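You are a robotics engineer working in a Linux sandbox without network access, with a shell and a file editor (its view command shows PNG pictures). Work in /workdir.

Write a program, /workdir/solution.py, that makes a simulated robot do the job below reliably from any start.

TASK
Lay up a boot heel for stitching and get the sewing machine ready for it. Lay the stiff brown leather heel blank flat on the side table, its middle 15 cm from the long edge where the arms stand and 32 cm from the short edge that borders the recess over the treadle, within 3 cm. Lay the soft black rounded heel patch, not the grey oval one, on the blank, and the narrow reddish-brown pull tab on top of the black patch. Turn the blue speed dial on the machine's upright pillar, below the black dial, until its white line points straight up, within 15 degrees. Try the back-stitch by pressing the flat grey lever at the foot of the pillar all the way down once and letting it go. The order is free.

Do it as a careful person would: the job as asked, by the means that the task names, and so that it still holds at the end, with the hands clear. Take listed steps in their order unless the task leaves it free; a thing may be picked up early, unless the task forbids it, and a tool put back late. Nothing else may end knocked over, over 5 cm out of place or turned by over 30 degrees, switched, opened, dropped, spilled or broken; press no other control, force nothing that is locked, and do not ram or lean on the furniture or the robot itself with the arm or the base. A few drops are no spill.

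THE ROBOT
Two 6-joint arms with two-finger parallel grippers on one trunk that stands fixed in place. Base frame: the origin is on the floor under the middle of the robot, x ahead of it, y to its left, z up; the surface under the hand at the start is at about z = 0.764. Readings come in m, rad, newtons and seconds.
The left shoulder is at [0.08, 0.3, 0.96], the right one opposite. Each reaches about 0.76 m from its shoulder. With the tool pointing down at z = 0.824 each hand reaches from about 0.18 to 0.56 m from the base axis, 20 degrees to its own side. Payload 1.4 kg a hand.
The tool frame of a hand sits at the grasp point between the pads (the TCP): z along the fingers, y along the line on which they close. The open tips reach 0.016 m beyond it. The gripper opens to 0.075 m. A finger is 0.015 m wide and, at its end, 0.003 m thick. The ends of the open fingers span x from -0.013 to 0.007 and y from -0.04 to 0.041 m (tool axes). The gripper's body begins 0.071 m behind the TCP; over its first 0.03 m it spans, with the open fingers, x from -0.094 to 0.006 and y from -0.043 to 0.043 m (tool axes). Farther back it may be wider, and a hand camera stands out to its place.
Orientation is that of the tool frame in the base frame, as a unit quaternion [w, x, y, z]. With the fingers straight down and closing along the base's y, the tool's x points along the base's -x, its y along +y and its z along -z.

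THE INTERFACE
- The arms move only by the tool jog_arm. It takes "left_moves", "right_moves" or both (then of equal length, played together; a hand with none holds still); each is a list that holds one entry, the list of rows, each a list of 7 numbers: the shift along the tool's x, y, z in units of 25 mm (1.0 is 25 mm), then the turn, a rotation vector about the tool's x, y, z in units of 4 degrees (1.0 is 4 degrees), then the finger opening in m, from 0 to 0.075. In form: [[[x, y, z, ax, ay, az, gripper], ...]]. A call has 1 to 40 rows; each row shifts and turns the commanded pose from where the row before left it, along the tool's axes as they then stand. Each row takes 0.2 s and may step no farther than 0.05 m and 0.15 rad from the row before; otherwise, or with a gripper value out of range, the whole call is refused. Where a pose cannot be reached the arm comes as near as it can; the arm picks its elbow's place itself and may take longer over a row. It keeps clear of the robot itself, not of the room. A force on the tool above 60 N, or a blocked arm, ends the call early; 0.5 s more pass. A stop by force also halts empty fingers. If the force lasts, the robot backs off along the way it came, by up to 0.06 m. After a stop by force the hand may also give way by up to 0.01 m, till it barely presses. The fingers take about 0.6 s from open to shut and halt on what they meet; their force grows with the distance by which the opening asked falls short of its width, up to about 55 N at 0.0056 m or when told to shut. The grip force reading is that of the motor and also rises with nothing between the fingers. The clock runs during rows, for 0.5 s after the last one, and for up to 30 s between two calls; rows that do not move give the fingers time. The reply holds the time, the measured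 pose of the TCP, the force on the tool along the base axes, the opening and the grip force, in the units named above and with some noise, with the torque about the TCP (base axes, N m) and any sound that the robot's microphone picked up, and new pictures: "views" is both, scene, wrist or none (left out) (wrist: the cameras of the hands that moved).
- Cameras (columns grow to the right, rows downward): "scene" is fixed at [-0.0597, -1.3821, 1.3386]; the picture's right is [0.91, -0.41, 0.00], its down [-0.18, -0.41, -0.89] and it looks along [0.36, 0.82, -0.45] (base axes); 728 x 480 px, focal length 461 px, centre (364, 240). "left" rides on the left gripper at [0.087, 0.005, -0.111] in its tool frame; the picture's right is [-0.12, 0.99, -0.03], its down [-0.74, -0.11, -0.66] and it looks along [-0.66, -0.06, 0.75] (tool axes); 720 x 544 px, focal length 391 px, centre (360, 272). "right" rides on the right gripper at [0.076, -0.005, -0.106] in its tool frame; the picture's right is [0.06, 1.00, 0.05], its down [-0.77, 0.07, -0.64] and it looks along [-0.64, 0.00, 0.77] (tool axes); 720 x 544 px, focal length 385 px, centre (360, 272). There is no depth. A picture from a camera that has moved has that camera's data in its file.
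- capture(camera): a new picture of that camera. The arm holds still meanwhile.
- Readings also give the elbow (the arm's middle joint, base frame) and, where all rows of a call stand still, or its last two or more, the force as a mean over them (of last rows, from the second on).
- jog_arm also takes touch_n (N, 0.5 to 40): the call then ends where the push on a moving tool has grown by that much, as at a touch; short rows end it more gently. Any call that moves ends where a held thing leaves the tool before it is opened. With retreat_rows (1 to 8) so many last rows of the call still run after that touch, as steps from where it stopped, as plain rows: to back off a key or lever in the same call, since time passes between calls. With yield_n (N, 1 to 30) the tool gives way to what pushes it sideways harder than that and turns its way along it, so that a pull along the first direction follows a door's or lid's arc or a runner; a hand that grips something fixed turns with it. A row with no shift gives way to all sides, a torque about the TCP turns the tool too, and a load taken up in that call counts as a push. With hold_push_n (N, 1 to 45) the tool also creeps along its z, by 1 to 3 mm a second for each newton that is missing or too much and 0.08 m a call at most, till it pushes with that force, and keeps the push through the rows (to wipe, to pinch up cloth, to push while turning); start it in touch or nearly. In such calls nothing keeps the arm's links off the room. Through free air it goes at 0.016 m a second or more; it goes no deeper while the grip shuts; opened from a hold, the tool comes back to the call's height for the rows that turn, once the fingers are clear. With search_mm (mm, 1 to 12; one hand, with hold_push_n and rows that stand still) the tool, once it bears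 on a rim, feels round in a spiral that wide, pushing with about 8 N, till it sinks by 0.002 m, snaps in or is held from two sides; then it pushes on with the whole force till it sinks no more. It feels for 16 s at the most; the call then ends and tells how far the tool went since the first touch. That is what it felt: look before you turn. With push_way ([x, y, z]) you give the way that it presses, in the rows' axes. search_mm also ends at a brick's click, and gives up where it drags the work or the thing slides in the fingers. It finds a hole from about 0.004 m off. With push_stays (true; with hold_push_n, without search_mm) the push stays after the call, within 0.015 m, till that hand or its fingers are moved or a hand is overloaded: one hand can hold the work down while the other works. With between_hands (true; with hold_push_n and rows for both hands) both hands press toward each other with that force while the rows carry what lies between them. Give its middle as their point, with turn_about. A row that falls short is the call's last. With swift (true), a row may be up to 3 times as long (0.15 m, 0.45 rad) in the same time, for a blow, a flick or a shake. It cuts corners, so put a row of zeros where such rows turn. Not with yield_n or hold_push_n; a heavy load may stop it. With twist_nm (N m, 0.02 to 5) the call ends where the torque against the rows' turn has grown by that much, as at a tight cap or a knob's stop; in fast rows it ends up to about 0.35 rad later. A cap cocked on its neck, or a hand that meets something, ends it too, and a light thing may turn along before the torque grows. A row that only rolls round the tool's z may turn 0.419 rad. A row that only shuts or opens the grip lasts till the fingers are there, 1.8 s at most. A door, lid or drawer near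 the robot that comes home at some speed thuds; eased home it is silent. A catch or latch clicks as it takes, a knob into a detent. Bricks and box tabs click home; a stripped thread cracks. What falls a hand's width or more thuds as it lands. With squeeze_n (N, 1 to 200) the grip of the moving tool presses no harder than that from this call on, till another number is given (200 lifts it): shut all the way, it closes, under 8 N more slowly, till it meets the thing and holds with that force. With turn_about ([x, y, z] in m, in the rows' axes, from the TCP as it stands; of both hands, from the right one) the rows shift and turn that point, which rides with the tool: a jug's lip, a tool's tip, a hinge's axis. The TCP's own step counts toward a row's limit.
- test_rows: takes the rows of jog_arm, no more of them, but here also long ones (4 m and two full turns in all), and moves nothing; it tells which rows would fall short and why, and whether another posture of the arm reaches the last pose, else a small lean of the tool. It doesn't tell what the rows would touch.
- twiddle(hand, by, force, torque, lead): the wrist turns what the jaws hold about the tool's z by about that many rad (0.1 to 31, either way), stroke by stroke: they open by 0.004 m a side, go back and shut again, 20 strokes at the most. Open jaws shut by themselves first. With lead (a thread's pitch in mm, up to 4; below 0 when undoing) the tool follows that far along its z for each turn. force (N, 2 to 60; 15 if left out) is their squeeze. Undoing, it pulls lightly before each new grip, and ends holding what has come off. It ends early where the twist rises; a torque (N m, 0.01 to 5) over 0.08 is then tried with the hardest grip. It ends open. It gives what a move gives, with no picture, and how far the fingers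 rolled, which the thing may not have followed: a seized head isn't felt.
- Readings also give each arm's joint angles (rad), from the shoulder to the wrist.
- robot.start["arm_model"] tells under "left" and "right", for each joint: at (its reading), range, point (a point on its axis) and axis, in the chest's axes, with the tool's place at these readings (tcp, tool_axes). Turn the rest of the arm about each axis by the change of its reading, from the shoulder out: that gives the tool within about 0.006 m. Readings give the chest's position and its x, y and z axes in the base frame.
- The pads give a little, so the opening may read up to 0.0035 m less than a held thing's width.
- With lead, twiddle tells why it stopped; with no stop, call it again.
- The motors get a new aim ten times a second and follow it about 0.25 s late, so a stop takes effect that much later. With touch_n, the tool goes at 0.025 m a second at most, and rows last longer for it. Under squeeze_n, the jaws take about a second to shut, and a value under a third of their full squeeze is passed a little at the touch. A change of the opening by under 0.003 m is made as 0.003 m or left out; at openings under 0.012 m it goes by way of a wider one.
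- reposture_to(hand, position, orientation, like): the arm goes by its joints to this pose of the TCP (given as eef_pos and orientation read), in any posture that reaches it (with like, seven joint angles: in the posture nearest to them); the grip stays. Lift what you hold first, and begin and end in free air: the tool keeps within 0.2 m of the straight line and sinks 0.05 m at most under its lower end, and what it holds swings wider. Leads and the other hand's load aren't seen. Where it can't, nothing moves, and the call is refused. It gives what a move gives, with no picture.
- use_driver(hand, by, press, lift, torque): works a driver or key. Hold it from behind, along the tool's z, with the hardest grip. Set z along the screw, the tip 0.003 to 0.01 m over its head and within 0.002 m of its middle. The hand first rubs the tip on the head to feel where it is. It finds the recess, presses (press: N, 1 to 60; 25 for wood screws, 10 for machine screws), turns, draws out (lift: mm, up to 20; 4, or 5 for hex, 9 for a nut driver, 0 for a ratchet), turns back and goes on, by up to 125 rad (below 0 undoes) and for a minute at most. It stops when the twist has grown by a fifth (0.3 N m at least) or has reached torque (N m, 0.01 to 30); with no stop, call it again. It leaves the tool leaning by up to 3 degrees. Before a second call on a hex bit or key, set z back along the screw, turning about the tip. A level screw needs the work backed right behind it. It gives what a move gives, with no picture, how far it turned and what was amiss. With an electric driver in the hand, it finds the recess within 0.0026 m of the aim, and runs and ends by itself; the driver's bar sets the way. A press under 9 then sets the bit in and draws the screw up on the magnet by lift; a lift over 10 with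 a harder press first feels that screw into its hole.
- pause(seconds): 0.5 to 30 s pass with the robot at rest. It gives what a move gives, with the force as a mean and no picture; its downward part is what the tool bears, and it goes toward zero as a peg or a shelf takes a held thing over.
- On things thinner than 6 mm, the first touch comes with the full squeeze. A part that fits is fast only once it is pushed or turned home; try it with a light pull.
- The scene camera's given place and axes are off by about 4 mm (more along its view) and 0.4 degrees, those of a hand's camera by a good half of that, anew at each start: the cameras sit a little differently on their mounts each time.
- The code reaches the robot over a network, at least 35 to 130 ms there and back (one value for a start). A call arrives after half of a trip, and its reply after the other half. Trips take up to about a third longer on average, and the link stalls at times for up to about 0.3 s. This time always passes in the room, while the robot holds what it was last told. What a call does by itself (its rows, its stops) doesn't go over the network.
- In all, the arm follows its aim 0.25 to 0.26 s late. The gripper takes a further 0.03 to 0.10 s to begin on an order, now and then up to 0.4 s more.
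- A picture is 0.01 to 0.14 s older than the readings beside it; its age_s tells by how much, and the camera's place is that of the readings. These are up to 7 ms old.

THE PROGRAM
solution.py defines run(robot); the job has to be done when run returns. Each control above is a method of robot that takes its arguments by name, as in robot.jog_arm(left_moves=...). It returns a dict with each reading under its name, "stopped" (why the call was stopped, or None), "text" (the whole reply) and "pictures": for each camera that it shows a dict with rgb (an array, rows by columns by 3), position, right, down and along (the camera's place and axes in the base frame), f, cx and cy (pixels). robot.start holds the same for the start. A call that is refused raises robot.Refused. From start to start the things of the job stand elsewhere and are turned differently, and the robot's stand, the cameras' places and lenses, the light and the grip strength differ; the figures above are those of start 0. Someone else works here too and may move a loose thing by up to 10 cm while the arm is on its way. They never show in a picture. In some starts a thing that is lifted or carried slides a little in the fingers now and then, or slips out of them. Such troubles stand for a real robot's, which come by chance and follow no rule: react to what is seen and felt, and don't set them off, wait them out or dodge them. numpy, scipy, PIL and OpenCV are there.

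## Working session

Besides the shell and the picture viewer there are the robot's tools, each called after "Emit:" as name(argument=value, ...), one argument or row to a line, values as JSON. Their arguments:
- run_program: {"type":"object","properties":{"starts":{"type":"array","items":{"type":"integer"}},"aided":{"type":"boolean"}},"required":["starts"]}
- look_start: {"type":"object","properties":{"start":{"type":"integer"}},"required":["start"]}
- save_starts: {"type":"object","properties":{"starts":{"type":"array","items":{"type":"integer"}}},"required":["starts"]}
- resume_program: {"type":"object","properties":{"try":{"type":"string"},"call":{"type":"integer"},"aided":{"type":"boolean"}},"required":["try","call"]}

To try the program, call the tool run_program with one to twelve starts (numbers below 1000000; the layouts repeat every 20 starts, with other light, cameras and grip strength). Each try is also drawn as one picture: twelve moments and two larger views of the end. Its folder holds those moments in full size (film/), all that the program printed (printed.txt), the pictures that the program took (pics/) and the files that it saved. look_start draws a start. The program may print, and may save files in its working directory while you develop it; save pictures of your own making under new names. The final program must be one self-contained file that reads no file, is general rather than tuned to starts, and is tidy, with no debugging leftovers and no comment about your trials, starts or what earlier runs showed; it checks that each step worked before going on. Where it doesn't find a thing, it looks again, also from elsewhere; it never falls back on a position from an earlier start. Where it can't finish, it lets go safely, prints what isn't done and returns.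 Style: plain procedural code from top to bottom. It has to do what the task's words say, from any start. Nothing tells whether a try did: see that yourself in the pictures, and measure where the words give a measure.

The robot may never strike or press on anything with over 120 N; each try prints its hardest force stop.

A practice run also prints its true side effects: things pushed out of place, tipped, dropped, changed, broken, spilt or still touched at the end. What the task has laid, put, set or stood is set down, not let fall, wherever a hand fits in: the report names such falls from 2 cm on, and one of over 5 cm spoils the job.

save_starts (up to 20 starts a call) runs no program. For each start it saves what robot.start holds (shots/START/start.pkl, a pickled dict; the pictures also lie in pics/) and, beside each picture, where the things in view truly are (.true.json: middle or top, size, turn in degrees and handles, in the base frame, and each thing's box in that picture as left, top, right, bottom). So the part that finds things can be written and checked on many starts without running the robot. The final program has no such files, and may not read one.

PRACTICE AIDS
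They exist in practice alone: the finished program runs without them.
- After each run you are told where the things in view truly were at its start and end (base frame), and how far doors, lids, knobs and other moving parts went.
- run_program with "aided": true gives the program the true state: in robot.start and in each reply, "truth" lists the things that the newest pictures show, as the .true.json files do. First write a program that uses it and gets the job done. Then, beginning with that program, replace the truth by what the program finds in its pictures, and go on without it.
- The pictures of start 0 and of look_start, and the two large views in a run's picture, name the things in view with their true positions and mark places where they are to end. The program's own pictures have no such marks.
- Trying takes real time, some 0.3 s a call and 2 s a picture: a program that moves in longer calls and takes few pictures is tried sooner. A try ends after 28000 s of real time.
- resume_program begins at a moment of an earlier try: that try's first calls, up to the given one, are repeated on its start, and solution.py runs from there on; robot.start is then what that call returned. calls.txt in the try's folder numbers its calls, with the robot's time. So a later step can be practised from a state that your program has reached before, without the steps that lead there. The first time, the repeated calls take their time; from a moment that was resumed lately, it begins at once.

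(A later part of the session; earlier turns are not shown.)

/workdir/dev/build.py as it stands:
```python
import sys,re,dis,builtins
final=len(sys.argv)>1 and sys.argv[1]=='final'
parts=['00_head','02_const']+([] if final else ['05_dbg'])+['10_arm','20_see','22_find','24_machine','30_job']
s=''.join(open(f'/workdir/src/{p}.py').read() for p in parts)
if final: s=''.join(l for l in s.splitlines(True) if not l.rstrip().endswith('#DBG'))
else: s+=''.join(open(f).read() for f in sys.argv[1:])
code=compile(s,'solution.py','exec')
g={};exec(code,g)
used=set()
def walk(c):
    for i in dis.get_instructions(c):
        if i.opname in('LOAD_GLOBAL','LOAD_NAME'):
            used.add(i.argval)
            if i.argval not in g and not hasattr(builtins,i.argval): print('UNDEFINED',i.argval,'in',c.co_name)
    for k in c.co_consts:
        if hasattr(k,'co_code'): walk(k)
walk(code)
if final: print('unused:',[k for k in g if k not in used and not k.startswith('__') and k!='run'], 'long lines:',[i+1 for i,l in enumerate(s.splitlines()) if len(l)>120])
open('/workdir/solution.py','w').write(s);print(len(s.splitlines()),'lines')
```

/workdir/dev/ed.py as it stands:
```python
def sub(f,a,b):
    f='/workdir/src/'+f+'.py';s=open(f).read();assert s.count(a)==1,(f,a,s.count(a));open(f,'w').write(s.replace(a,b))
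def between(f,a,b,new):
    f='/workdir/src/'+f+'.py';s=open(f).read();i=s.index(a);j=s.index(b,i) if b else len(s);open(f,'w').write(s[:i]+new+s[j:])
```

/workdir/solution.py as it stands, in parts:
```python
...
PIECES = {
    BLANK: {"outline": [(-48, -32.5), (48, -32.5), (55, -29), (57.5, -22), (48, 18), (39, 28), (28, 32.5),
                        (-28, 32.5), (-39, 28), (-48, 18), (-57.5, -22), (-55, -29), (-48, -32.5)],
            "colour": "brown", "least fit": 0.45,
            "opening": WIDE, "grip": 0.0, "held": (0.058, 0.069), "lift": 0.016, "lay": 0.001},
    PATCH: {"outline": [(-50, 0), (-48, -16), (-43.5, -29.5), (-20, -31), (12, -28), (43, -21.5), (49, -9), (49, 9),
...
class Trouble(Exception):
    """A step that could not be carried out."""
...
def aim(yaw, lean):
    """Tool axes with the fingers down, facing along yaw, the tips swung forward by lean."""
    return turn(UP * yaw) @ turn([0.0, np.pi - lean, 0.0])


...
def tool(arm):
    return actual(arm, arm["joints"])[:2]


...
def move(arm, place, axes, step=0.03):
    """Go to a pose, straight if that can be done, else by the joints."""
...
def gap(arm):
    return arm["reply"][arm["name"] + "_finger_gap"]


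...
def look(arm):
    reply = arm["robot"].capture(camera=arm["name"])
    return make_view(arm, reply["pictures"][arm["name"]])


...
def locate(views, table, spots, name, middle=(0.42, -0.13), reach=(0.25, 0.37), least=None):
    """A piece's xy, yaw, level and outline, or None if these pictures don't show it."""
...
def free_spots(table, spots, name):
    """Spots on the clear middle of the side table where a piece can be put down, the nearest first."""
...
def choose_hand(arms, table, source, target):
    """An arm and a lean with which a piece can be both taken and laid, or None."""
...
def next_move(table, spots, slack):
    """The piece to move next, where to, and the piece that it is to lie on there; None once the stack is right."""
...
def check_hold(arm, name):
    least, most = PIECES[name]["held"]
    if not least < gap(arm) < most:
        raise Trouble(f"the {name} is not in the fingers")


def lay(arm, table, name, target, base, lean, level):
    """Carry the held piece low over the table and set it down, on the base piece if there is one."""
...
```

```bash
cd /workdir && sed -n 330,660p solution.py
```

```text
def sample(view, image, points):
    """An image's values at a grid of points in the room; NaN outside the picture and behind the open hand."""
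    image = np.float32(np.where(view["arm"]["hand mask"], np.nan, image))
    return cv2.remap(image, np.float32(project(view, points)), None, cv2.INTER_LINEAR, borderValue=np.nan)


# ---------------------------------------------------------------- calibrating the arms

def dark_outlines(view):
    """Sub-pixel outlines of the dark, convex shapes that are wholly surrounded by something light."""
    blue = view["rgb"][..., 2]
    ground = ndimage.grey_closing(blue, size=(180, 180))
    outlines = []
    for line in cv2.findContours(np.uint8(blue < 0.65 * ground), cv2.RETR_LIST, cv2.CHAIN_APPROX_NONE)[0]:
        area, line = -cv2.contourArea(line, oriented=True), line[:, 0]
        inside = line.min() > 1 and (line.max(0) < np.array(blue.shape[::-1]) - 2).all()
        if not inside or area < max(500, 0.92 * cv2.contourArea(cv2.convexHull(line))):
            continue
        line = ndimage.gaussian_filter1d(line.astype(float), 2, axis=0, mode="wrap")
        across = (np.roll(line, -2, 0) - np.roll(line, 2, 0)) @ [[0, 1], [-1, 0]]
        across /= np.linalg.norm(across, axis=1, keepdims=True)
        steps = np.linspace(-4, 4, 33)
        profile = ndimage.map_coordinates(blue, (line + steps[:, None, None] * across).T[::-1], order=1)
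        rise = np.maximum(np.gradient(profile, axis=1), 1e-4) ** 2
        shift = ndimage.gaussian_filter1d(rise @ steps / rise.sum(1), 2, mode="wrap")
        outlines.append((line + shift[:, None] * across)[::2])
    return outlines


def find_fingers(arm, views):
    """Mask what never turns light in the arm's pictures, and correct the camera's place by the fingertips."""
    labels = ndimage.label(np.max([view["rgb"].mean(2) for view in views], 0) < 0.6)[0]
    hand = labels == 1 + np.argmax(np.bincount(labels.ravel())[1:])
    arm["hand mask"] = cv2.dilate(np.maximum.accumulate(np.uint8(hand)), np.ones((9, 9))) > 0
    view = views[0]
    mount = np.mean([view["mount"] for view in views], 0)
    pixels = np.argwhere(hand)[:, ::-1]
    ways = np.c_[(pixels - view["centre"]) / view["f"], np.ones(len(pixels))] @ view["mount axes"].T
    points = mount + ways * (FINGERTIP[2] - mount[2]) / np.maximum(ways[:, 2:], 0.01)
    tips = []
    for side in (-1, 1):
        near = points[np.linalg.norm(points - FINGERTIP * [1, side, 1], axis=1) < 0.015]
        if len(near):
            tips.append(near[near[:, 0] > near[:, 0].max() - 0.002].mean(0))
    if len(tips) == 2 and abs(tips[1][0] - tips[0][0]) < 0.0015:
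        scale = 2 * FINGERTIP[1] / (tips[1][1] - tips[0][1])
        arm["mount shift"] = FINGERTIP * [1, 0, 1] + (mount - np.mean(tips, 0)) * scale - mount


def flat_shapes(views, height):
    """Outlines of piece-sized things on the table, grouped by the thing they belong to."""
    groups = []
    for view in views:
        for line in dark_outlines(view):
            middle, sides, _ = cv2.minAreaRect(np.float32(on_level(view, line, height)))
            red, _, blue = view["rgb"][tuple(np.int32(line.mean(0))[::-1])]
            if not (0.07 < max(sides) < 0.17 and min(sides) < 0.1 and 0.4 < blue / red < 1.2
                    and middle[0] < 0.65 and -0.62 < middle[1] < 0.25):
                continue
            kind = (blue / red < 0.75, min(sides) < 0.33 * max(sides))
            group = next((group for group in groups if group["kind"] == kind
                          and np.linalg.norm(group["middle"] - middle) < 0.07), None)
            if group is None:
                groups.append({"kind": kind, "middle": np.array(middle), "seen": [(view, line)]})
            else:
                group["seen"].append((view, line))
    return [group["seen"] for group in groups if len(group["seen"]) > 1]


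def disagreement(seen, height):
    """For each sighting of one thing, by how many mm its outline differs from the others' all round."""
    angles = np.linspace(0, 2 * np.pi, 24, endpoint=False)
    extents = np.array([(on_level(view, line, height + 0.002) @ [np.cos(angles), np.sin(angles)]).max(0)
                        for view, line in seen])
    return (extents - extents.mean(0)) * 1000


def calibrate(arm, views, height):
    """Set the joints' zero errors so that all pictures agree on the flat pieces.

    Returns the table's height, or None if the pictures show too little.
    """
    spread = np.r_[ZERO_SPREAD, 0.01]

    def misfit(guess):
        set_zero_errors(arm, (guess * spread)[:-1])
        level = height + guess[-1] * spread[-1]
        return np.concatenate([guess] + [0.2 * disagreement(seen, level).ravel() for seen in groups])

    guess, level = np.zeros(len(spread)), height
    groups = flat_shapes(views, height)
    while sum(len(seen) - 1 for seen in groups) >= 8:
        guess = least_squares(misfit, guess, max_nfev=6).x
        misfit(guess)
        level = height + guess[-1] * spread[-1]
        worst, group, index = max((np.sqrt(np.mean(row ** 2)), group, index) for group, seen in enumerate(groups)
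                                  for index, row in enumerate(disagreement(seen, level)))
        if worst < 4:
            return level
        del groups[group][index]
        groups = [seen for seen in groups if len(seen) > 1]
    return None


# ---------------------------------------------------------------- finding the pieces and the table's corner

def likeness(rgb, colour):
    """How much each pixel looks like a colour, from 0 to 1."""
    red, green, blue = cv2.split(rgb)
    light, redness = rgb.mean(2), (red - blue) / (red + blue)
    if colour == "brown":
        return np.clip((redness - 0.06) / 0.12, 0, 1) * np.clip((green / red - 0.45) / 0.1, 0, 1)
    grey = np.clip((0.16 - abs(redness)) / 0.08, 0, 1)
    return grey * np.clip((0.55 - light if colour == "black" else light - 0.3) / 0.2, 0, 1)


def trace(corners, count=80):
    """Even points along a counter-clockwise line through corners given in mm, with the outward normals."""
    corners = np.array(corners) / 1000
    lengths = np.r_[0, np.cumsum(np.linalg.norm(np.diff(corners, axis=0), axis=1))]
    marks = np.stack([np.interp(np.linspace(0, lengths[-1], count + 1), lengths, values) for values in corners.T], 1)
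    ahead = np.diff(marks, axis=0)
    return marks[:-1] + ahead / 2, ahead @ [[0, -1], [1, 0]] / np.linalg.norm(ahead, axis=1, keepdims=True)


def spin(points, yaw):
    return np.asarray(points) @ turn(UP * yaw)[:2, :2].T


def at_height(xy, height):
    return np.insert(xy, 2, height, axis=-1)


def on_table(table, xy):
    """Whether there is table top at these places."""
    x, y = np.moveaxis(spin(xy - table["corner"][:2], -table["yaw"]), -1, 0)
    return (x > 0) & ((y < 0) | (x > RECESS_DEPTH))


def plan_view(views, table, colour, grid):
    """A colour's likeness on a grid of places on the table, averaged over pictures; NaN where none shows it."""
    points = at_height(grid, table["height"] + 0.003)
    total = weights = 0
    for view in views:
        place = camera(view)[0]
        values = sample(view, likeness(view["rgb"], colour), points)
        share = (MOUNT_UNDERSIDE - table["height"]) / (place[2] - table["height"])
        known = np.isfinite(values) & (grid[..., 0] + share * (place[0] - grid[..., 0]) > MOUNT_FRONT)
        weight = known / np.sum((points - place) ** 2, -1) ** 2
        total, weights = total + weight * np.nan_to_num(values), weights + weight
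    if "corner" in table:
        weights = weights * on_table(table, grid)
    return total / np.where(weights > 0, weights, np.nan)


def search(views, table, colour, corners, degrees, middle, reach, overlying=()):
    """Where, within reach of middle, an outline best fits a colour's edges: the share that fits, xy and yaw.

    Where it runs under one of the overlying outlines, it counts as fitting in part.
    """
    cell = 0.002
    line, normals = trace(corners)
    half = int(np.linalg.norm(line, axis=1).max() / cell) + 1
    counts = np.int32(np.broadcast_to(reach, 2) / cell) + half
    grid = middle + cell * np.dstack(np.meshgrid(*[np.arange(-count, count + 1) for count in counts]))
    hidden = np.zeros(grid.shape[:2], np.float32)
    for outline in overlying:
        cv2.fillPoly(hidden, [np.int32(np.round((outline - grid[0, 0]) / cell))], 1)
    plan = cv2.GaussianBlur(np.maximum(plan_view(views, table, colour, grid), hidden), (5, 5), 1.5)
    hidden = cv2.dilate(hidden, np.ones((3, 3)))
    edges = [np.float32(np.nan_to_num(slope)) * -3.8 for slope in np.gradient(plan)[::-1]]  # a sharp edge gives 1
    layers = [edge * (1 - hidden) for edge in edges] + [0.4 * hidden]
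    best = (0.0, np.array(middle), 0.0)
    for yaw in np.radians(degrees):
        cells = tuple(np.int32(np.round(spin(line, yaw) / cell) + half).T[::-1])
        fit = 0
        for layer, part in zip(layers, [*spin(normals, yaw).T, 1]):
            kernel = np.zeros((2 * half + 1, 2 * half + 1), np.float32)
            np.add.at(kernel, cells, part / len(line))
            fit = fit + cv2.filter2D(layer, -1, kernel)[half:-half, half:-half]
        if fit.max() > best[0]:
            best = (fit.max(), grid[half:-half, half:-half].reshape(-1, 2)[fit.argmax()], yaw)
    return best


def refine(view, piece, xy, yaw, level):
    """Fit a piece's outline closely to one picture. Its apparent size tells the level of its top."""
    line, normals = trace(piece["outline"])
    steps = np.linspace(-0.006, 0.006, 49)
    points = at_height(xy + spin(line[:, None] + steps[:, None] * normals[:, None], yaw), level)
    drops = np.maximum(-np.gradient(sample(view, likeness(view["rgb"], piece["colour"]), points), axis=1), 0)
    clear = drops.sum(1) > 0.7
    line, normals, drops = line[clear], normals[clear], drops[clear] ** 2
    offsets = drops @ steps / drops.sum(1)
    effects = np.c_[normals, np.sum(spin(line, np.pi / 2) * normals, 1), np.sum(line * normals, 1)]
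    spread = np.array([0.003, 0.003, 0.05, 0.02])  # shift along and across, turn, growth
    change = spread * least_squares(lambda x: np.r_[(effects @ (x * spread) - offsets) / 0.0007, x],
                                    np.zeros(4), bounds=(-2.5, 2.5), loss="soft_l1").x
    place = camera(view)[0]
    middle = place + (np.r_[xy + spin(change[:2], yaw), level] - place) / (1 + change[3])
    return middle[:2], yaw + change[2], middle[2]


def locate(views, table, spots, name, middle=(0.42, -0.13), reach=(0.25, 0.37), least=None):
    """A piece's xy, yaw, level and outline, or None if these pictures don't show it."""
    piece, level = PIECES[name], table["height"] + 0.003
    overlying = [spot["outline"] for other, spot in spots.items()
                 if other != name and not spot["stale"] and not (name in spots and covers(spots, name, other))]
    fit, xy, yaw = search(views, table, piece["colour"], piece["outline"], range(0, 360, 4), middle, reach, overlying)
    if fit < (least or piece["least fit"]):
        return None
    if len(views) == 1:
        xy, yaw, level = refine(views[0], piece, xy, yaw, level)
    outline = xy + spin(piece["outline"], yaw) / 1000
    return {"xy": xy, "yaw": half_turn(yaw), "level": level, "outline": outline, "stale": False}


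def half_turn(yaw):
    """The same line's direction, between -90 and 90 degrees."""
    return (yaw + np.pi / 2) % np.pi - np.pi / 2


# ---------------------------------------------------------------- finding the dial and the lever

def find_dial(view, table):
    """Middle of the blue dial's face and its white line's angle (clockwise from straight up), or None."""
    frame = turn(UP * table["yaw"])
    angles = np.linspace(0, 2 * np.pi, 48, endpoint=False)
    circle = np.stack([np.cos(angles), np.sin(angles)])
    body = np.vstack([np.c_[np.full(48, depth), radius * circle.T] for depth, radius in DIAL_SHAPE]) @ frame.T
    red, _, blue = cv2.split(view["rgb"])
    for line in cv2.findContours(np.uint8(blue > 1.5 * red + 0.02), cv2.RETR_EXTERNAL, cv2.CHAIN_APPROX_NONE)[0]:
        line = line[:, 0]
        if len(line) < 50 or view["arm"]["hand mask"][line[:, 1], line[:, 0]].any():
            continue
        middle, radius = cv2.minEnclosingCircle(line)
        place, ways = rays(view, np.array([middle]))
        extents = (line @ circle).max(0)
        fit = least_squares(lambda face: (project(view, face + body) @ circle).max(0) - extents,
                            place + ways[0] * view["f"] * DIAL_SHAPE[-1][1] / radius)
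        face = fit.x
        x, y, z = (face - table["corner"]) @ frame
        if np.std(fit.fun) > 0.06 * radius or not (0.33 < x < 0.53 and abs(y) < 0.1 and 0.11 < z < 0.24):
            continue
        spots = np.mgrid[-0.01:0.0101:0.00025, -0.01:0.0101:0.00025].reshape(2, -1).T
        spots = spots[np.linalg.norm(spots, axis=1) < 0.8 * DIAL_SHAPE[0][1]]
        pixels = project(view, face + spots @ [UP, -frame[:, 1]])
        white = ndimage.map_coordinates(red, pixels.T[::-1], order=1)
        if white.max() < 1.8 * np.median(white):
            continue
        stroke = spots[white > (white.max() + np.median(white)) / 2]
        way = np.linalg.eigh(np.cov(stroke.T))[1][:, 1]
        way = way * np.sign(way @ stroke.mean(0)) + stroke.mean(0) / np.linalg.norm(stroke.mean(0))
        return face, np.arctan2(way[1], way[0])
    return None


def find_lever(view, around):
    """The dark round mark on the free end of the grey lever, sought on the level of a point, or None."""
    cell = 0.0005
    steps = np.arange(-0.05, 0.05, cell)
    points = around + np.dstack(np.meshgrid(steps, steps, 0))
    plan = sample(view, view["rgb"].mean(2), points)
    radii = np.hypot(*np.mgrid[-18:19, -18:19]) * cell
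    ring = cv2.erode(np.nan_to_num(plan), np.uint8((radii > 0.0075) & (radii < 0.009)))
    spot = cv2.dilate(np.nan_to_num(plan, nan=1.0), np.uint8(radii < 0.0025))
    contrast = ring / spot
    return points.reshape(-1, 3)[contrast.argmax()] if contrast.max() > 1.25 else None


# ---------------------------------------------------------------- getting one's bearings

def get_bearings(right, left):
    """Calibrate both arms; return the table's frame and where the pieces lie."""
    park(left)
    views = []
    for shift in VIEW_SHIFTS:
        views += survey(right, TABLE_VIEWS, shift)
        find_fingers(right, views)
        table = {"height": calibrate(right, views, TABLE_HEIGHT)}
        if table["height"] is not None:
            fit, corner, yaw = search(views, table, "white", TABLE_EDGES, range(-15, 16), (0.19, 0.14), (0.14, 0.2))
            if fit > 0.4:
                break
    else:
        raise Trouble("the side table's edges were not found")
    table.update(corner=np.r_[corner, table["height"]], yaw=yaw)
    spots = {}
    for name in reversed(PIECES):
        spots[name] = locate(views, table, spots, name) or hunt(right, table, spots, name)
    park(right)
    left_views = list(survey(left, PIECE_VIEWS + PILLAR_VIEWS[-1:], table["corner"], yaw))
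    find_fingers(left, left_views)
    if calibrate(left, views + left_views, table["height"]) is None:
        set_zero_errors(left, np.zeros(6))
    return table, spots


def hunt(arm, table, spots, name):
    """Look for a piece all over the side table."""
    for shift in VIEW_SHIFTS[::-1]:
        spot = locate(list(survey(arm, TABLE_VIEWS, shift)), table, spots, name)
        if spot:
            return spot
    raise Trouble(f"the {name} is nowhere to be seen")


# ---------------------------------------------------------------- the machine

def sight_dial(arm, table):
    for view in survey(arm, PILLAR_VIEWS, table["corner"], table["yaw"]):
        seen = find_dial(view, table)
        if seen:
            return seen
    raise Trouble("the speed dial was not found")


def set_dial(arm, table):
    """Turn the speed dial stroke by stroke until a picture shows its line pointing up."""
    inward, level_hand = turn(UP * table["yaw"])[:, 0], aim(table["yaw"], 1.45)
    face, angle = sight_dial(arm, table)
    for stroke in range(6):
        roll = np.clip(angle / 2, -0.55, 0.55) if stroke == 0 else 0.0
        axes = turn(inward * roll) @ level_hand
        move(arm, face - 0.05 * inward, axes, 0.015)
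        seen = find_dial(look(arm), table)
        face, angle = seen or sight_dial(arm, table)
        if abs(angle) < np.radians(5 + stroke):
            table["dial"] = face
            return
```

```bash
cd /workdir && sed -n 660,980p solution.py; ls runs | tail -20
```

```text
            return
        if not seen:
            continue
        hold = face + 0.009 * inward
        arm["opening"] = 0.05
        move(arm, hold - axes[:, 2] * FINGERTIP[2], axes, 0.006)
        if 0.018 < fingers(arm, 0.0) < 0.034:
            axes = turn(inward * np.clip(roll - 1.05 * angle, -0.6, 0.6)) @ level_hand
            move(arm, hold - axes[:, 2] * FINGERTIP[2], axes, 0.007)
        fingers(arm, 0.05)
        move(arm, face - 0.04 * inward, axes, 0.01)
        fingers(arm, WIDE)
    raise Trouble("the speed dial's line does not come to point up")


def press_home(arm, touch, axes):
    """Press down from a touch, harder and harder, until the lever is at its stop. Returns whether it got there."""
    travels, enough = [], np.inf
    for push in LEVER_PUSHES:
        sounds = arm["sounds"]
        try:
            sink(arm, touch[:2], axes, push, touch[2] - LEVER_TRAVEL - 0.014 - 0.0006 * push)
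        except Trouble:
            return arm["stopped"] and max(travels + [touch[2] - tool(arm)[0][2]]) > 0.8 * LEVER_TRAVEL
        travels.append(touch[2] - tool(arm)[0][2])
        if travels[-1] > 0.8 * LEVER_TRAVEL:
            # The lever's spring gives way to 10 N more; its stop does not, and is often heard as well.
            give = travels[-1] - np.interp(push - 10, LEVER_PUSHES[:len(travels)], travels, left=0.0)
            if give < 0.007 or push >= enough:
                return True
            if arm["sounds"] > sounds:
                enough = push + 4
    return travels[-1] > LEVER_TRAVEL


def try_lever(arm, table):
    """Press the back-stitch lever's free end down to its stop with shut fingers, and let it come up again."""
    if table.get("lever tried"):
        return
    frame, axes = turn(UP * table["yaw"]), aim(table["yaw"], 0.65)
    face = table["dial"] if "dial" in table else sight_dial(arm, table)[0]
    around = face + frame @ LEVER_FROM_DIAL
    for shift in ([-0.02, 0.0, 0.06], [-0.05, -0.03, 0.07], [-0.05, 0.02, 0.07]):
        move(arm, around + frame @ shift, axes)
        mark = find_lever(look(arm), around)
        if mark is None:
            continue
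        touch = np.r_[(mark - axes[:, 2] * FINGERTIP[2])[:2], mark[2] + TIP_DROP]
        fingers(arm, 0.0)
        move(arm, touch + 0.012 * UP, axes, 0.01)
        move(arm, touch - 0.004 * UP, axes, 0.005)
        table["lever tried"] = press_home(arm, touch, axes)
        move(arm, touch + 0.04 * UP, axes, 0.008)
        fingers(arm, WIDE)
        resync(arm)
        if table["lever tried"]:
            move(arm, around + frame @ [-0.13, -0.05, 0.1], axes)
            return
    raise Trouble("the back-stitch lever could not be pressed all the way down")


# ---------------------------------------------------------------- laying up the heel

def leans(xy):
    """Leans of the tool, the best for this spot first: tips in near the arms, tips out far from them."""
    best = np.clip(3 * (xy[0] - 0.36), -0.45, 0.4)
    return sorted(np.radians(range(-27, 37, 3)), key=lambda lean: abs(lean - best))


def look_down(arm, table, xy, distance):
    """A picture of a spot on the table from about this far, or None if that is out of reach."""
    for behind in (0.035, 0.015, -0.01):  # the camera looks back between the fingers
        for yaw in table["yaw"] + np.radians([0, 30, -30, 60, 90]):
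            for lean in leans(xy):
                axes = aim(yaw, lean)
                place = np.r_[xy, table["height"]] + axes @ [behind, 0, -distance]
                if fits(arm, place, axes):
                    move(arm, place, axes)
                    return look(arm)
    return None


def update_spots(arm, table, spots, xy):
    """Look at a spot and find anew, from the top down, each piece that was last known to be near it."""
    for spot in spots.values():
        spot["stale"] = np.linalg.norm(spot["xy"] - xy) < 0.07
    missing = [name for name in reversed(spots) if spots[name]["stale"]]
    for shift, distance in (([0, 0], 0.09), ([-0.03, 0.04], 0.16), ([0.04, -0.04], 0.16)):
        view = look_down(arm, table, xy + shift, distance) if missing else None
        for name in missing if view else []:
            spots[name] = locate([view], table, spots, name, xy, 0.14) or spots[name]
        missing = [name for name in missing if spots[name]["stale"]]
    for name in missing:
        spots[name] = hunt(arm, table, spots, name)


def lies_on(spot, base, slack):
    """Whether a piece lies squarely on the middle of another."""
    along, across = abs(spin(spot["xy"] - base["xy"], -base["yaw"]))
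    return along < 0.018 * slack and across < 0.013 * slack and abs(half_turn(spot["yaw"] - base["yaw"])) < 0.6 * slack


def crowds(name, spot, other, other_spot):
    """Whether two pieces at these spots overlap or leave no room for a finger between them."""
    boxes = [((1000 * place["xy"]).tolist(), (np.ptp(PIECES[piece]["outline"], axis=0) + [-6.0, 9.0]).tolist(),
              float(np.degrees(place["yaw"]))) for piece, place in ((name, spot), (other, other_spot))]
    return cv2.rotatedRectangleIntersection(*boxes)[0] != cv2.INTERSECT_NONE


def free_spots(table, spots, name):
    """Spots on the clear middle of the side table where a piece can be put down, the nearest first."""
    places = [{"xy": table["corner"][:2] + spin((x, y), table["yaw"]), "yaw": table["yaw"]}
              for x in (0.16, 0.22, 0.28) for y in (-0.1, -0.16, -0.22, -0.32, -0.42)]
    places = [place for place in places if np.linalg.norm(place["xy"] - spots[name]["xy"]) > 0.05
              and not any(crowds(name, place, other, spots[other]) for other in PIECES if other != name)]
    return sorted(places, key=lambda place: np.linalg.norm(place["xy"] - spots[name]["xy"]))


def choose_hand(arms, table, source, target):
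    """An arm and a lean with which a piece can be both taken and laid, or None."""
    for arm in arms:
        for lean in leans(source["xy"]):
            if all(fits(arm, np.r_[spot["xy"], table["height"] + height], aim(spot["yaw"], lean))
                   for height in (0.02, 0.045) for spot in (source, target)):
                return arm, lean
    return None


def covers(spots, name, other):
    """Whether a piece may lie over another. The spots are kept in the order in which the pieces were last moved."""
    return list(spots).index(name) > list(spots).index(other) and crowds(name, spots[name], other, spots[other])


def next_move(table, spots, slack):
    """The piece to move next, where to, and the piece that it is to lie on there; None once the stack is right."""
    blank, patch, tab = (spots[name] for name in PIECES)
    goal = {"xy": table["corner"][:2] + spin(GOAL, table["yaw"]), "yaw": table["yaw"]}
    patch_done = lies_on(patch, blank, slack)
    tab_done = patch_done and lies_on(tab, patch, slack)
    loose = [name for name, done in ((PATCH, patch_done), (TAB, tab_done)) if not done]
    in_the_way = any(covers(spots, name, BLANK) or crowds(name, spots[name], BLANK, goal) for name in loose)
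    if np.linalg.norm(blank["xy"] - goal["xy"]) > (0.02 if patch_done else 0.012 * slack) and not in_the_way:
        return BLANK, goal, None
    if not patch_done and (covers(spots, TAB, PATCH) or covers(spots, TAB, BLANK)):
        return TAB, free_spots(table, spots, TAB)[0], None
    if not patch_done:
        return PATCH, blank, BLANK
    if not tab_done:
        return TAB, patch, PATCH
    return None


def clearance(spots, name, points):
    """How far the nearest of these points is from the other pieces; below 0 over one of them."""
    return min(-cv2.pointPolygonTest(np.float32(spots[other]["outline"]), point.tolist(), True)
               for other in spots if other != name for point in np.atleast_2d(points))


def slide_off(arm, table, spots, name):
    """If pinching a soft piece would catch another one, draw it clear by a fingertip. Returns whether it did so."""
    piece, spot = PIECES[name], spots[name]
    pinch = spot["xy"] + spin(np.linspace([0, -0.5], [0, 0.5], 7) * piece["opening"], spot["yaw"])
    if name == BLANK or clearance(spots, name, pinch) > 0.003:
        return False
    ways = np.array([spin([1.0, 0.0], angle) for angle in np.radians(range(0, 360, 15))])
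    rim = spin(ways * (np.ptp(piece["outline"], axis=0) / 2000 - 0.013), spot["yaw"])
    press = max(spot["xy"] + rim, key=lambda point: clearance(spots, name, point))
    ways = ways[ways @ (press - spot["xy"]) > 0.3 * np.linalg.norm(press - spot["xy"])]
    for shift in np.vstack([ways * length for length in np.arange(0.03, 0.13, 0.01)]):
        if clearance(spots, name, pinch + shift) > 0.025 and on_table(table, spot["outline"] + shift).all():
            hand = choose_hand([arm], table, *({"xy": xy, "yaw": table["yaw"]} for xy in (press, press + shift)))
            if hand:
                break
    else:
        return False
    axes, touch = aim(table["yaw"], hand[1]), table["height"] + TIP_DROP + 0.002
    move(arm, np.r_[press, touch + 0.03], axes, 0.02)
    fingers(arm, 0.0)
    level = touch_down(arm, press, axes, touch)
    follow(arm, straight(arm, np.r_[press + shift, level - 0.002], axes, 0.005) or [arm["joints"]], push=2)
    move(arm, tool(arm)[0] + 0.03 * UP, axes, 0.005)
    fingers(arm, WIDE)
    return True


def touch_down(arm, xy, axes, touch):
    """Set the fingertips down on what is expected at the TCP level `touch`; returns the level that they find."""
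    move(arm, np.r_[xy, touch + 0.012], axes, 0.005)
    move(arm, np.r_[xy, touch - 0.003], axes, 0.003)
    sink(arm, xy, axes, 4, touch - 0.015)
    return tool(arm)[0][2]


def take(arm, table, spots, name, lean):
    """Grip a piece by its long edges. Returns the TCP's level there, or None if the piece is not where it was."""
    piece, before = PIECES[name], spots[name]
    move(arm, np.r_[before["xy"], table["height"] + 0.043], aim(before["yaw"], lean), 0.02)
    spot = locate([look(arm)], table, spots, name, before["xy"], 0.02, 0.43)
    if spot is None or not lies_on(spot, before, 1):
        return None
    spots[name], axes = spot, aim(spot["yaw"], lean)
    touch = max(spot["level"] - 0.003, table["height"]) + TIP_DROP
    arm["opening"] = piece["opening"]
    level = touch_down(arm, spot["xy"], axes, touch)
    fingers(arm, piece["grip"])
    check_hold(arm, name)
    return level


def check_hold(arm, name):
    least, most = PIECES[name]["held"]
    if not least < gap(arm) < most:
        raise Trouble(f"the {name} is not in the fingers")


def lay(arm, table, name, target, base, lean, level):
    """Carry the held piece low over the table and set it down, on the base piece if there is one."""
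    piece = PIECES[name]
    place, axes = tool(arm)
    move(arm, np.r_[place[:2], level + piece["lift"]], axes, 0.005)
    check_hold(arm, name)
    move(arm, np.r_[target["xy"], level + piece["lift"]], aim(target["yaw"], lean), 0.014)
    check_hold(arm, name)
    seen = locate([look(arm)], table, {}, base, target["xy"], 0.014, 0.3) if base else target
    if seen and base:
        seen = dict(target, xy=(seen["xy"] + target["xy"]) / 2)
    if seen:
        place, axes = np.r_[seen["xy"], level + piece["lay"]], aim(seen["yaw"], lean)
    else:
        print(f"The {base} is no longer there; putting the {name} back.")
        move(arm, np.r_[place[:2], level + piece["lift"]], axes, 0.014)
        place[2] = level + 0.004
    move(arm, place, axes, 0.004)
    for opening in np.arange(gap(arm) + 0.014, piece["opening"] - 0.006, 0.014):
        fingers(arm, opening)
    fingers(arm, piece["opening"])
    move(arm, np.r_[place[:2], level + 0.028], axes, 0.008)
    fingers(arm, WIDE)


def lay_up_heel(right, left, table, spots):
    """Move one piece at a time, looking at the outcome of each move, until the stack lies at the goal."""
    for count in range(20):
        job = next_move(table, spots, 1.0 if count < 10 else 1.4)
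        if job is None:
            return
        name, target, base = job
        hand = choose_hand((right, left), table, spots[name], target)
        for stop in [] if hand else free_spots(table, spots, name):
            hand = choose_hand([right], table, stop, target) and choose_hand((right, left), table, spots[name], stop)
            if hand:
                target, base = stop, None
                break
        if not hand:
            raise Trouble(f"the {name} is out of reach")
        arm, lean = hand
        if arm is left:
            park(right)
        try:
            if not slide_off(arm, table, spots, name):
                level = take(arm, table, spots, name, lean)
                if level is not None:
                    lay(arm, table, name, target, base, lean, level)
        except Trouble as trouble:
            print(f"Trying again: {trouble}.")
            xy = tool(arm)[0][:2]
            back_off(arm)
        else:
            xy = tool(arm)[0][:2]
        park(left)
        moved = [each for each in PIECES if each == name or name == BLANK and lies_on(spots[each], spots[BLANK], 3)]
        for each in moved:
            spots[each] = dict(spots.pop(each), xy=xy)
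        update_spots(right, table, spots, xy)
        if base and np.linalg.norm(spots[base]["xy"] - xy) >= 0.07:
            update_spots(right, table, spots, spots[base]["xy"])
    raise Trouble("the pieces do not stay where they are laid")


# ---------------------------------------------------------------- the job

def attempt(step, arms, tries, *arguments):
    """Carry out a step; after trouble, let go, back off and try again. Returns success and the step's result."""
    troubles = (Trouble, ValueError, arms[0]["robot"].Refused)
    for _ in range(tries):
        try:
            return True, step(*arms, *arguments)
        except troubles as trouble:
            print(f"Trouble: {trouble}.")
        for arm in arms:
            try:
                back_off(arm)
            except troubles as trouble:
                print(f"Trouble in backing off: {trouble}.")
    return False, None


def run(robot):
    right, left = make_arm(robot, "right"), make_arm(robot, "left")
    right["other"], left["other"] = left, right
    done = dict.fromkeys(["setting the speed dial", "trying the back-stitch", "laying up the heel"], False)
    found, bearings = attempt(get_bearings, [right, left], 2)
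    if found:
        table, spots = bearings
        done["setting the speed dial"] = attempt(set_dial, [left], 2, table)[0]
        done["trying the back-stitch"] = attempt(try_lever, [left], 2, table)[0]
        attempt(park, [left], 2)
        done["laying up the heel"] = attempt(lay_up_heel, [right, left], 2, table, spots)[0]
    for arm in (left, right):
        attempt(park, [arm], 2)
    undone = [step for step in done if not done[step]]
    print("Not done: " + ", ".join(undone) + "." if undone else "All done.")
010_start204
011_start202
011_start204
011_start216
012_start202
012_start204
013_start108
013_start113
013_start216
014_start303
014_start305
014_start306
014_start314
014_start315
014_start317
015_start301
015_start315
015_start324
016_start301
016_start315
```

```bash
cd /workdir && cp -r src dev/src_pre_tidy && grep -n "def lay(" -A 62 src/30_job.py; cat dev/ed.py
```

```text
286:def lay(arm, table, name, target, base, lean, level):
287-    """Carry the held piece low over the table and set it down, on the base piece if there is one."""
288-    piece = PIECES[name]
289-    place, axes = tool(arm)
290-    move(arm, np.r_[place[:2], level + piece["lift"]], axes, 0.005)
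291-    check_hold(arm, name)
292-    move(arm, np.r_[target["xy"], level + piece["lift"]], aim(target["yaw"], lean), 0.014)
293-    check_hold(arm, name)
294-    seen = locate([look(arm)], table, {}, base, target["xy"], 0.014, 0.3) if base else target
295-    if seen and base:
296-        seen = dict(target, xy=(seen["xy"] + target["xy"]) / 2)
297-    if seen:
298-        place, axes = np.r_[seen["xy"], level + piece["lay"]], aim(seen["yaw"], lean)
299-    else:
300-        print(f"The {base} is no longer there; putting the {name} back.")
301-        move(arm, np.r_[place[:2], level + piece["lift"]], axes, 0.014)
302-        place[2] = level + 0.004
303-    move(arm, place, axes, 0.004)
304-    for opening in np.arange(gap(arm) + 0.014, piece["opening"] - 0.006, 0.014):
305-        fingers(arm, opening)
306-    fingers(arm, piece["opening"])
307-    move(arm, np.r_[place[:2], level + 0.028], axes, 0.008)
308-    fingers(arm, WIDE)
309-
310-
311-def lay_up_heel(right, left, table, spots):
312-    """Move one piece at a time, looking at the outcome of each move, until the stack lies at the goal."""
313-    for count in range(20):
314-        job = next_move(table, spots, 1.0 if count < 10 else 1.4)
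315-        if job is None:
316-            return
317-        name, target, base = job
318-        hand = choose_hand((right, left), table, spots[name], target)
319-        for stop in [] if hand else free_spots(table, spots, name):
320-            hand = choose_hand([right], table, stop, target) and choose_hand((right, left), table, spots[name], stop)
321-            if hand:
322-                target, base = stop, None
323-                break
324-        if not hand:
325-            raise Trouble(f"the {name} is out of reach")
326-        arm, lean = hand
327-        say('==', count, name, '->', target['xy'], base, arm['name'], 'lean %.0f' % np.degrees(lean))  #DBG
328-        if arm is left:
329-            park(right)
330-        try:
331-            if not slide_off(arm, table, spots, name):
332-                level = take(arm, table, spots, name, lean)
333-                if level is not None:
334-                    lay(arm, table, name, target, base, lean, level)
335-        except Trouble as trouble:
336-            print(f"Trying again: {trouble}.")
337-            say('TROUBLE', trouble)  #DBG
338-            xy = tool(arm)[0][:2]
339-            back_off(arm)
340-        else:
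341-            xy = tool(arm)[0][:2]
342-        park(left)
343-        moved = [each for each in PIECES if each == name or name == BLANK and lies_on(spots[each], spots[BLANK], 3)]
344-        for each in moved:
345-            spots[each] = dict(spots.pop(each), xy=xy)
346-        update_spots(right, table, spots, xy)
347-        if base and np.linalg.norm(spots[base]["xy"] - xy) >= 0.07:
348-            update_spots(right, table, spots, spots[base]["xy"])
def sub(f,a,b):
    f='/workdir/src/'+f+'.py';s=open(f).read();assert s.count(a)==1,(f,a,s.count(a));open(f,'w').write(s.replace(a,b))
def between(f,a,b,new):
    f='/workdir/src/'+f+'.py';s=open(f).read();i=s.index(a);j=s.index(b,i) if b else len(s);open(f,'w').write(s[:i]+new+s[j:])
```

```bash
cd /workdir && cat > /tmp/e.py <<'EOF'
exec(open('/workdir/dev/ed.py').read())
between('30_job','def lay(arm','    for opening in np.arange(gap(arm)','''def lay(arm, table, name, target, base, lean, level):
    """Carry the held piece low over the table and set it down, on the base piece if there is one."""
    piece = PIECES[name]
    origin, origin_axes = tool(arm)
    xy, axes, height = target["xy"], aim(target["yaw"], lean), piece["lay"]
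    move(arm, np.r_[origin[:2], level + piece["lift"]], origin_axes, 0.005)
    check_hold(arm, name)
    move(arm, np.r_[xy, level + piece["lift"]], axes, 0.014)
    check_hold(arm, name)
    if base:
        seen = locate([look(arm)], table, {}, base, xy, 0.014, 0.3)
        if seen:
            xy = (xy + seen["xy"]) / 2
        else:
            print(f"The {base} is no longer there; putting the {name} back.")
            xy, axes, height = origin[:2], origin_axes, 0.004
            move(arm, np.r_[xy, level + piece["lift"]], axes, 0.014)
    move(arm, np.r_[xy, level + height], axes, 0.004)
''')
sub('30_job','    move(arm, np.r_[place[:2], level + 0.028], axes, 0.008)','    move(arm, np.r_[xy, level + 0.028], axes, 0.008)')
between('30_job','def lay_up_heel(','        say(\'==\'','''def plan_carry(right, left, table, spots, name, target):
    """The arm and lean for a piece, and where to lay it: at its target, or at a stop on the way if that is too far."""
    for stop in [target] + free_spots(table, spots, name):
        hand = choose_hand((right, left), table, spots[name], stop)
        if hand and (stop is target or choose_hand([right], table, stop, target)):
            return *hand, stop
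    raise Trouble(f"the {name} is out of reach")


def lay_up_heel(right, left, table, spots):
    """Move one piece at a time, looking at the outcome of each move, until the stack lies at the goal."""
    for count in range(20):
        job = next_move(table, spots, 1.0 if count < 10 else 1.4)
        if job is None:
            return
        name, target, base = job
        arm, lean, stop = plan_carry(right, left, table, spots, name, target)
        if stop is not target:
            target, base = stop, None
''')
EOF
python3 /tmp/e.py && python3 dev/build.py final && grep -n "def lay(" -A 75 solution.py && python3 -c "import solution" && python3 --version
```

```text
unused: [] long lines: []
974 lines
875:def lay(arm, table, name, target, base, lean, level):
876-    """Carry the held piece low over the table and set it down, on the base piece if there is one."""
877-    piece = PIECES[name]
878-    origin, origin_axes = tool(arm)
879-    xy, axes, height = target["xy"], aim(target["yaw"], lean), piece["lay"]
880-    move(arm, np.r_[origin[:2], level + piece["lift"]], origin_axes, 0.005)
881-    check_hold(arm, name)
882-    move(arm, np.r_[xy, level + piece["lift"]], axes, 0.014)
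883-    check_hold(arm, name)
884-    if base:
885-        seen = locate([look(arm)], table, {}, base, xy, 0.014, 0.3)
886-        if seen:
887-            xy = (xy + seen["xy"]) / 2
888-        else:
889-            print(f"The {base} is no longer there; putting the {name} back.")
890-            xy, axes, height = origin[:2], origin_axes, 0.004
891-            move(arm, np.r_[xy, level + piece["lift"]], axes, 0.014)
892-    move(arm, np.r_[xy, level + height], axes, 0.004)
893-    for opening in np.arange(gap(arm) + 0.014, piece["opening"] - 0.006, 0.014):
894-        fingers(arm, opening)
895-    fingers(arm, piece["opening"])
896-    move(arm, np.r_[xy, level + 0.028], axes, 0.008)
897-    fingers(arm, WIDE)
898-
899-
900-def plan_carry(right, left, table, spots, name, target):
901-    """The arm and lean for a piece, and where to lay it: at its target, or at a stop on the way if that is too far."""
902-    for stop in [target] + free_spots(table, spots, name):
903-        hand = choose_hand((right, left), table, spots[name], stop)
904-        if hand and (stop is target or choose_hand([right], table, stop, target)):
905-            return *hand, stop
906-    raise Trouble(f"the {name} is out of reach")
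907-
908-
909-def lay_up_heel(right, left, table, spots):
910-    """Move one piece at a time, looking at the outcome of each move, until the stack lies at the goal."""
911-    for count in range(20):
912-        job = next_move(table, spots, 1.0 if count < 10 else 1.4)
913-        if job is None:
914-            return
915-        name, target, base = job
916-        arm, lean, stop = plan_carry(right, left, table, spots, name, target)
917-        if stop is not target:
918-            target, base = stop, None
919-        if arm is left:
920-            park(right)
921-        try:
922-            if not slide_off(arm, table, spots, name):
923-                level = take(arm, table, spots, name, lean)
924-                if level is not None:
925-                    lay(arm, table, name, target, base, lean, level)
926-        except Trouble as trouble:
927-            print(f"Trying again: {trouble}.")
928-            xy = tool(arm)[0][:2]
929-            back_off(arm)
930-        else:
931-            xy = tool(arm)[0][:2]
932-        park(left)
933-        moved = [each for each in PIECES if each == name or name == BLANK and lies_on(spots[each], spots[BLANK], 3)]
934-        for each in moved:
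935-            spots[each] = dict(spots.pop(each), xy=xy)
936-        update_spots(right, table, spots, xy)
937-        if base and np.linalg.norm(spots[base]["xy"] - xy) >= 0.07:
938-            update_spots(right, table, spots, spots[base]["xy"])
939-    raise Trouble("the pieces do not stay where they are laid")
940-
941-
942-# ---------------------------------------------------------------- the job
943-
944-def attempt(step, arms, tries, *arguments):
945-    """Carry out a step; after trouble, let go, back off and try again. Returns success and the step's result."""
946-    troubles = (Trouble, ValueError, arms[0]["robot"].Refused)
947-    for _ in range(tries):
948-        try:
949-            return True, step(*arms, *arguments)
950-        except troubles as trouble:
Python 3.13.15
```

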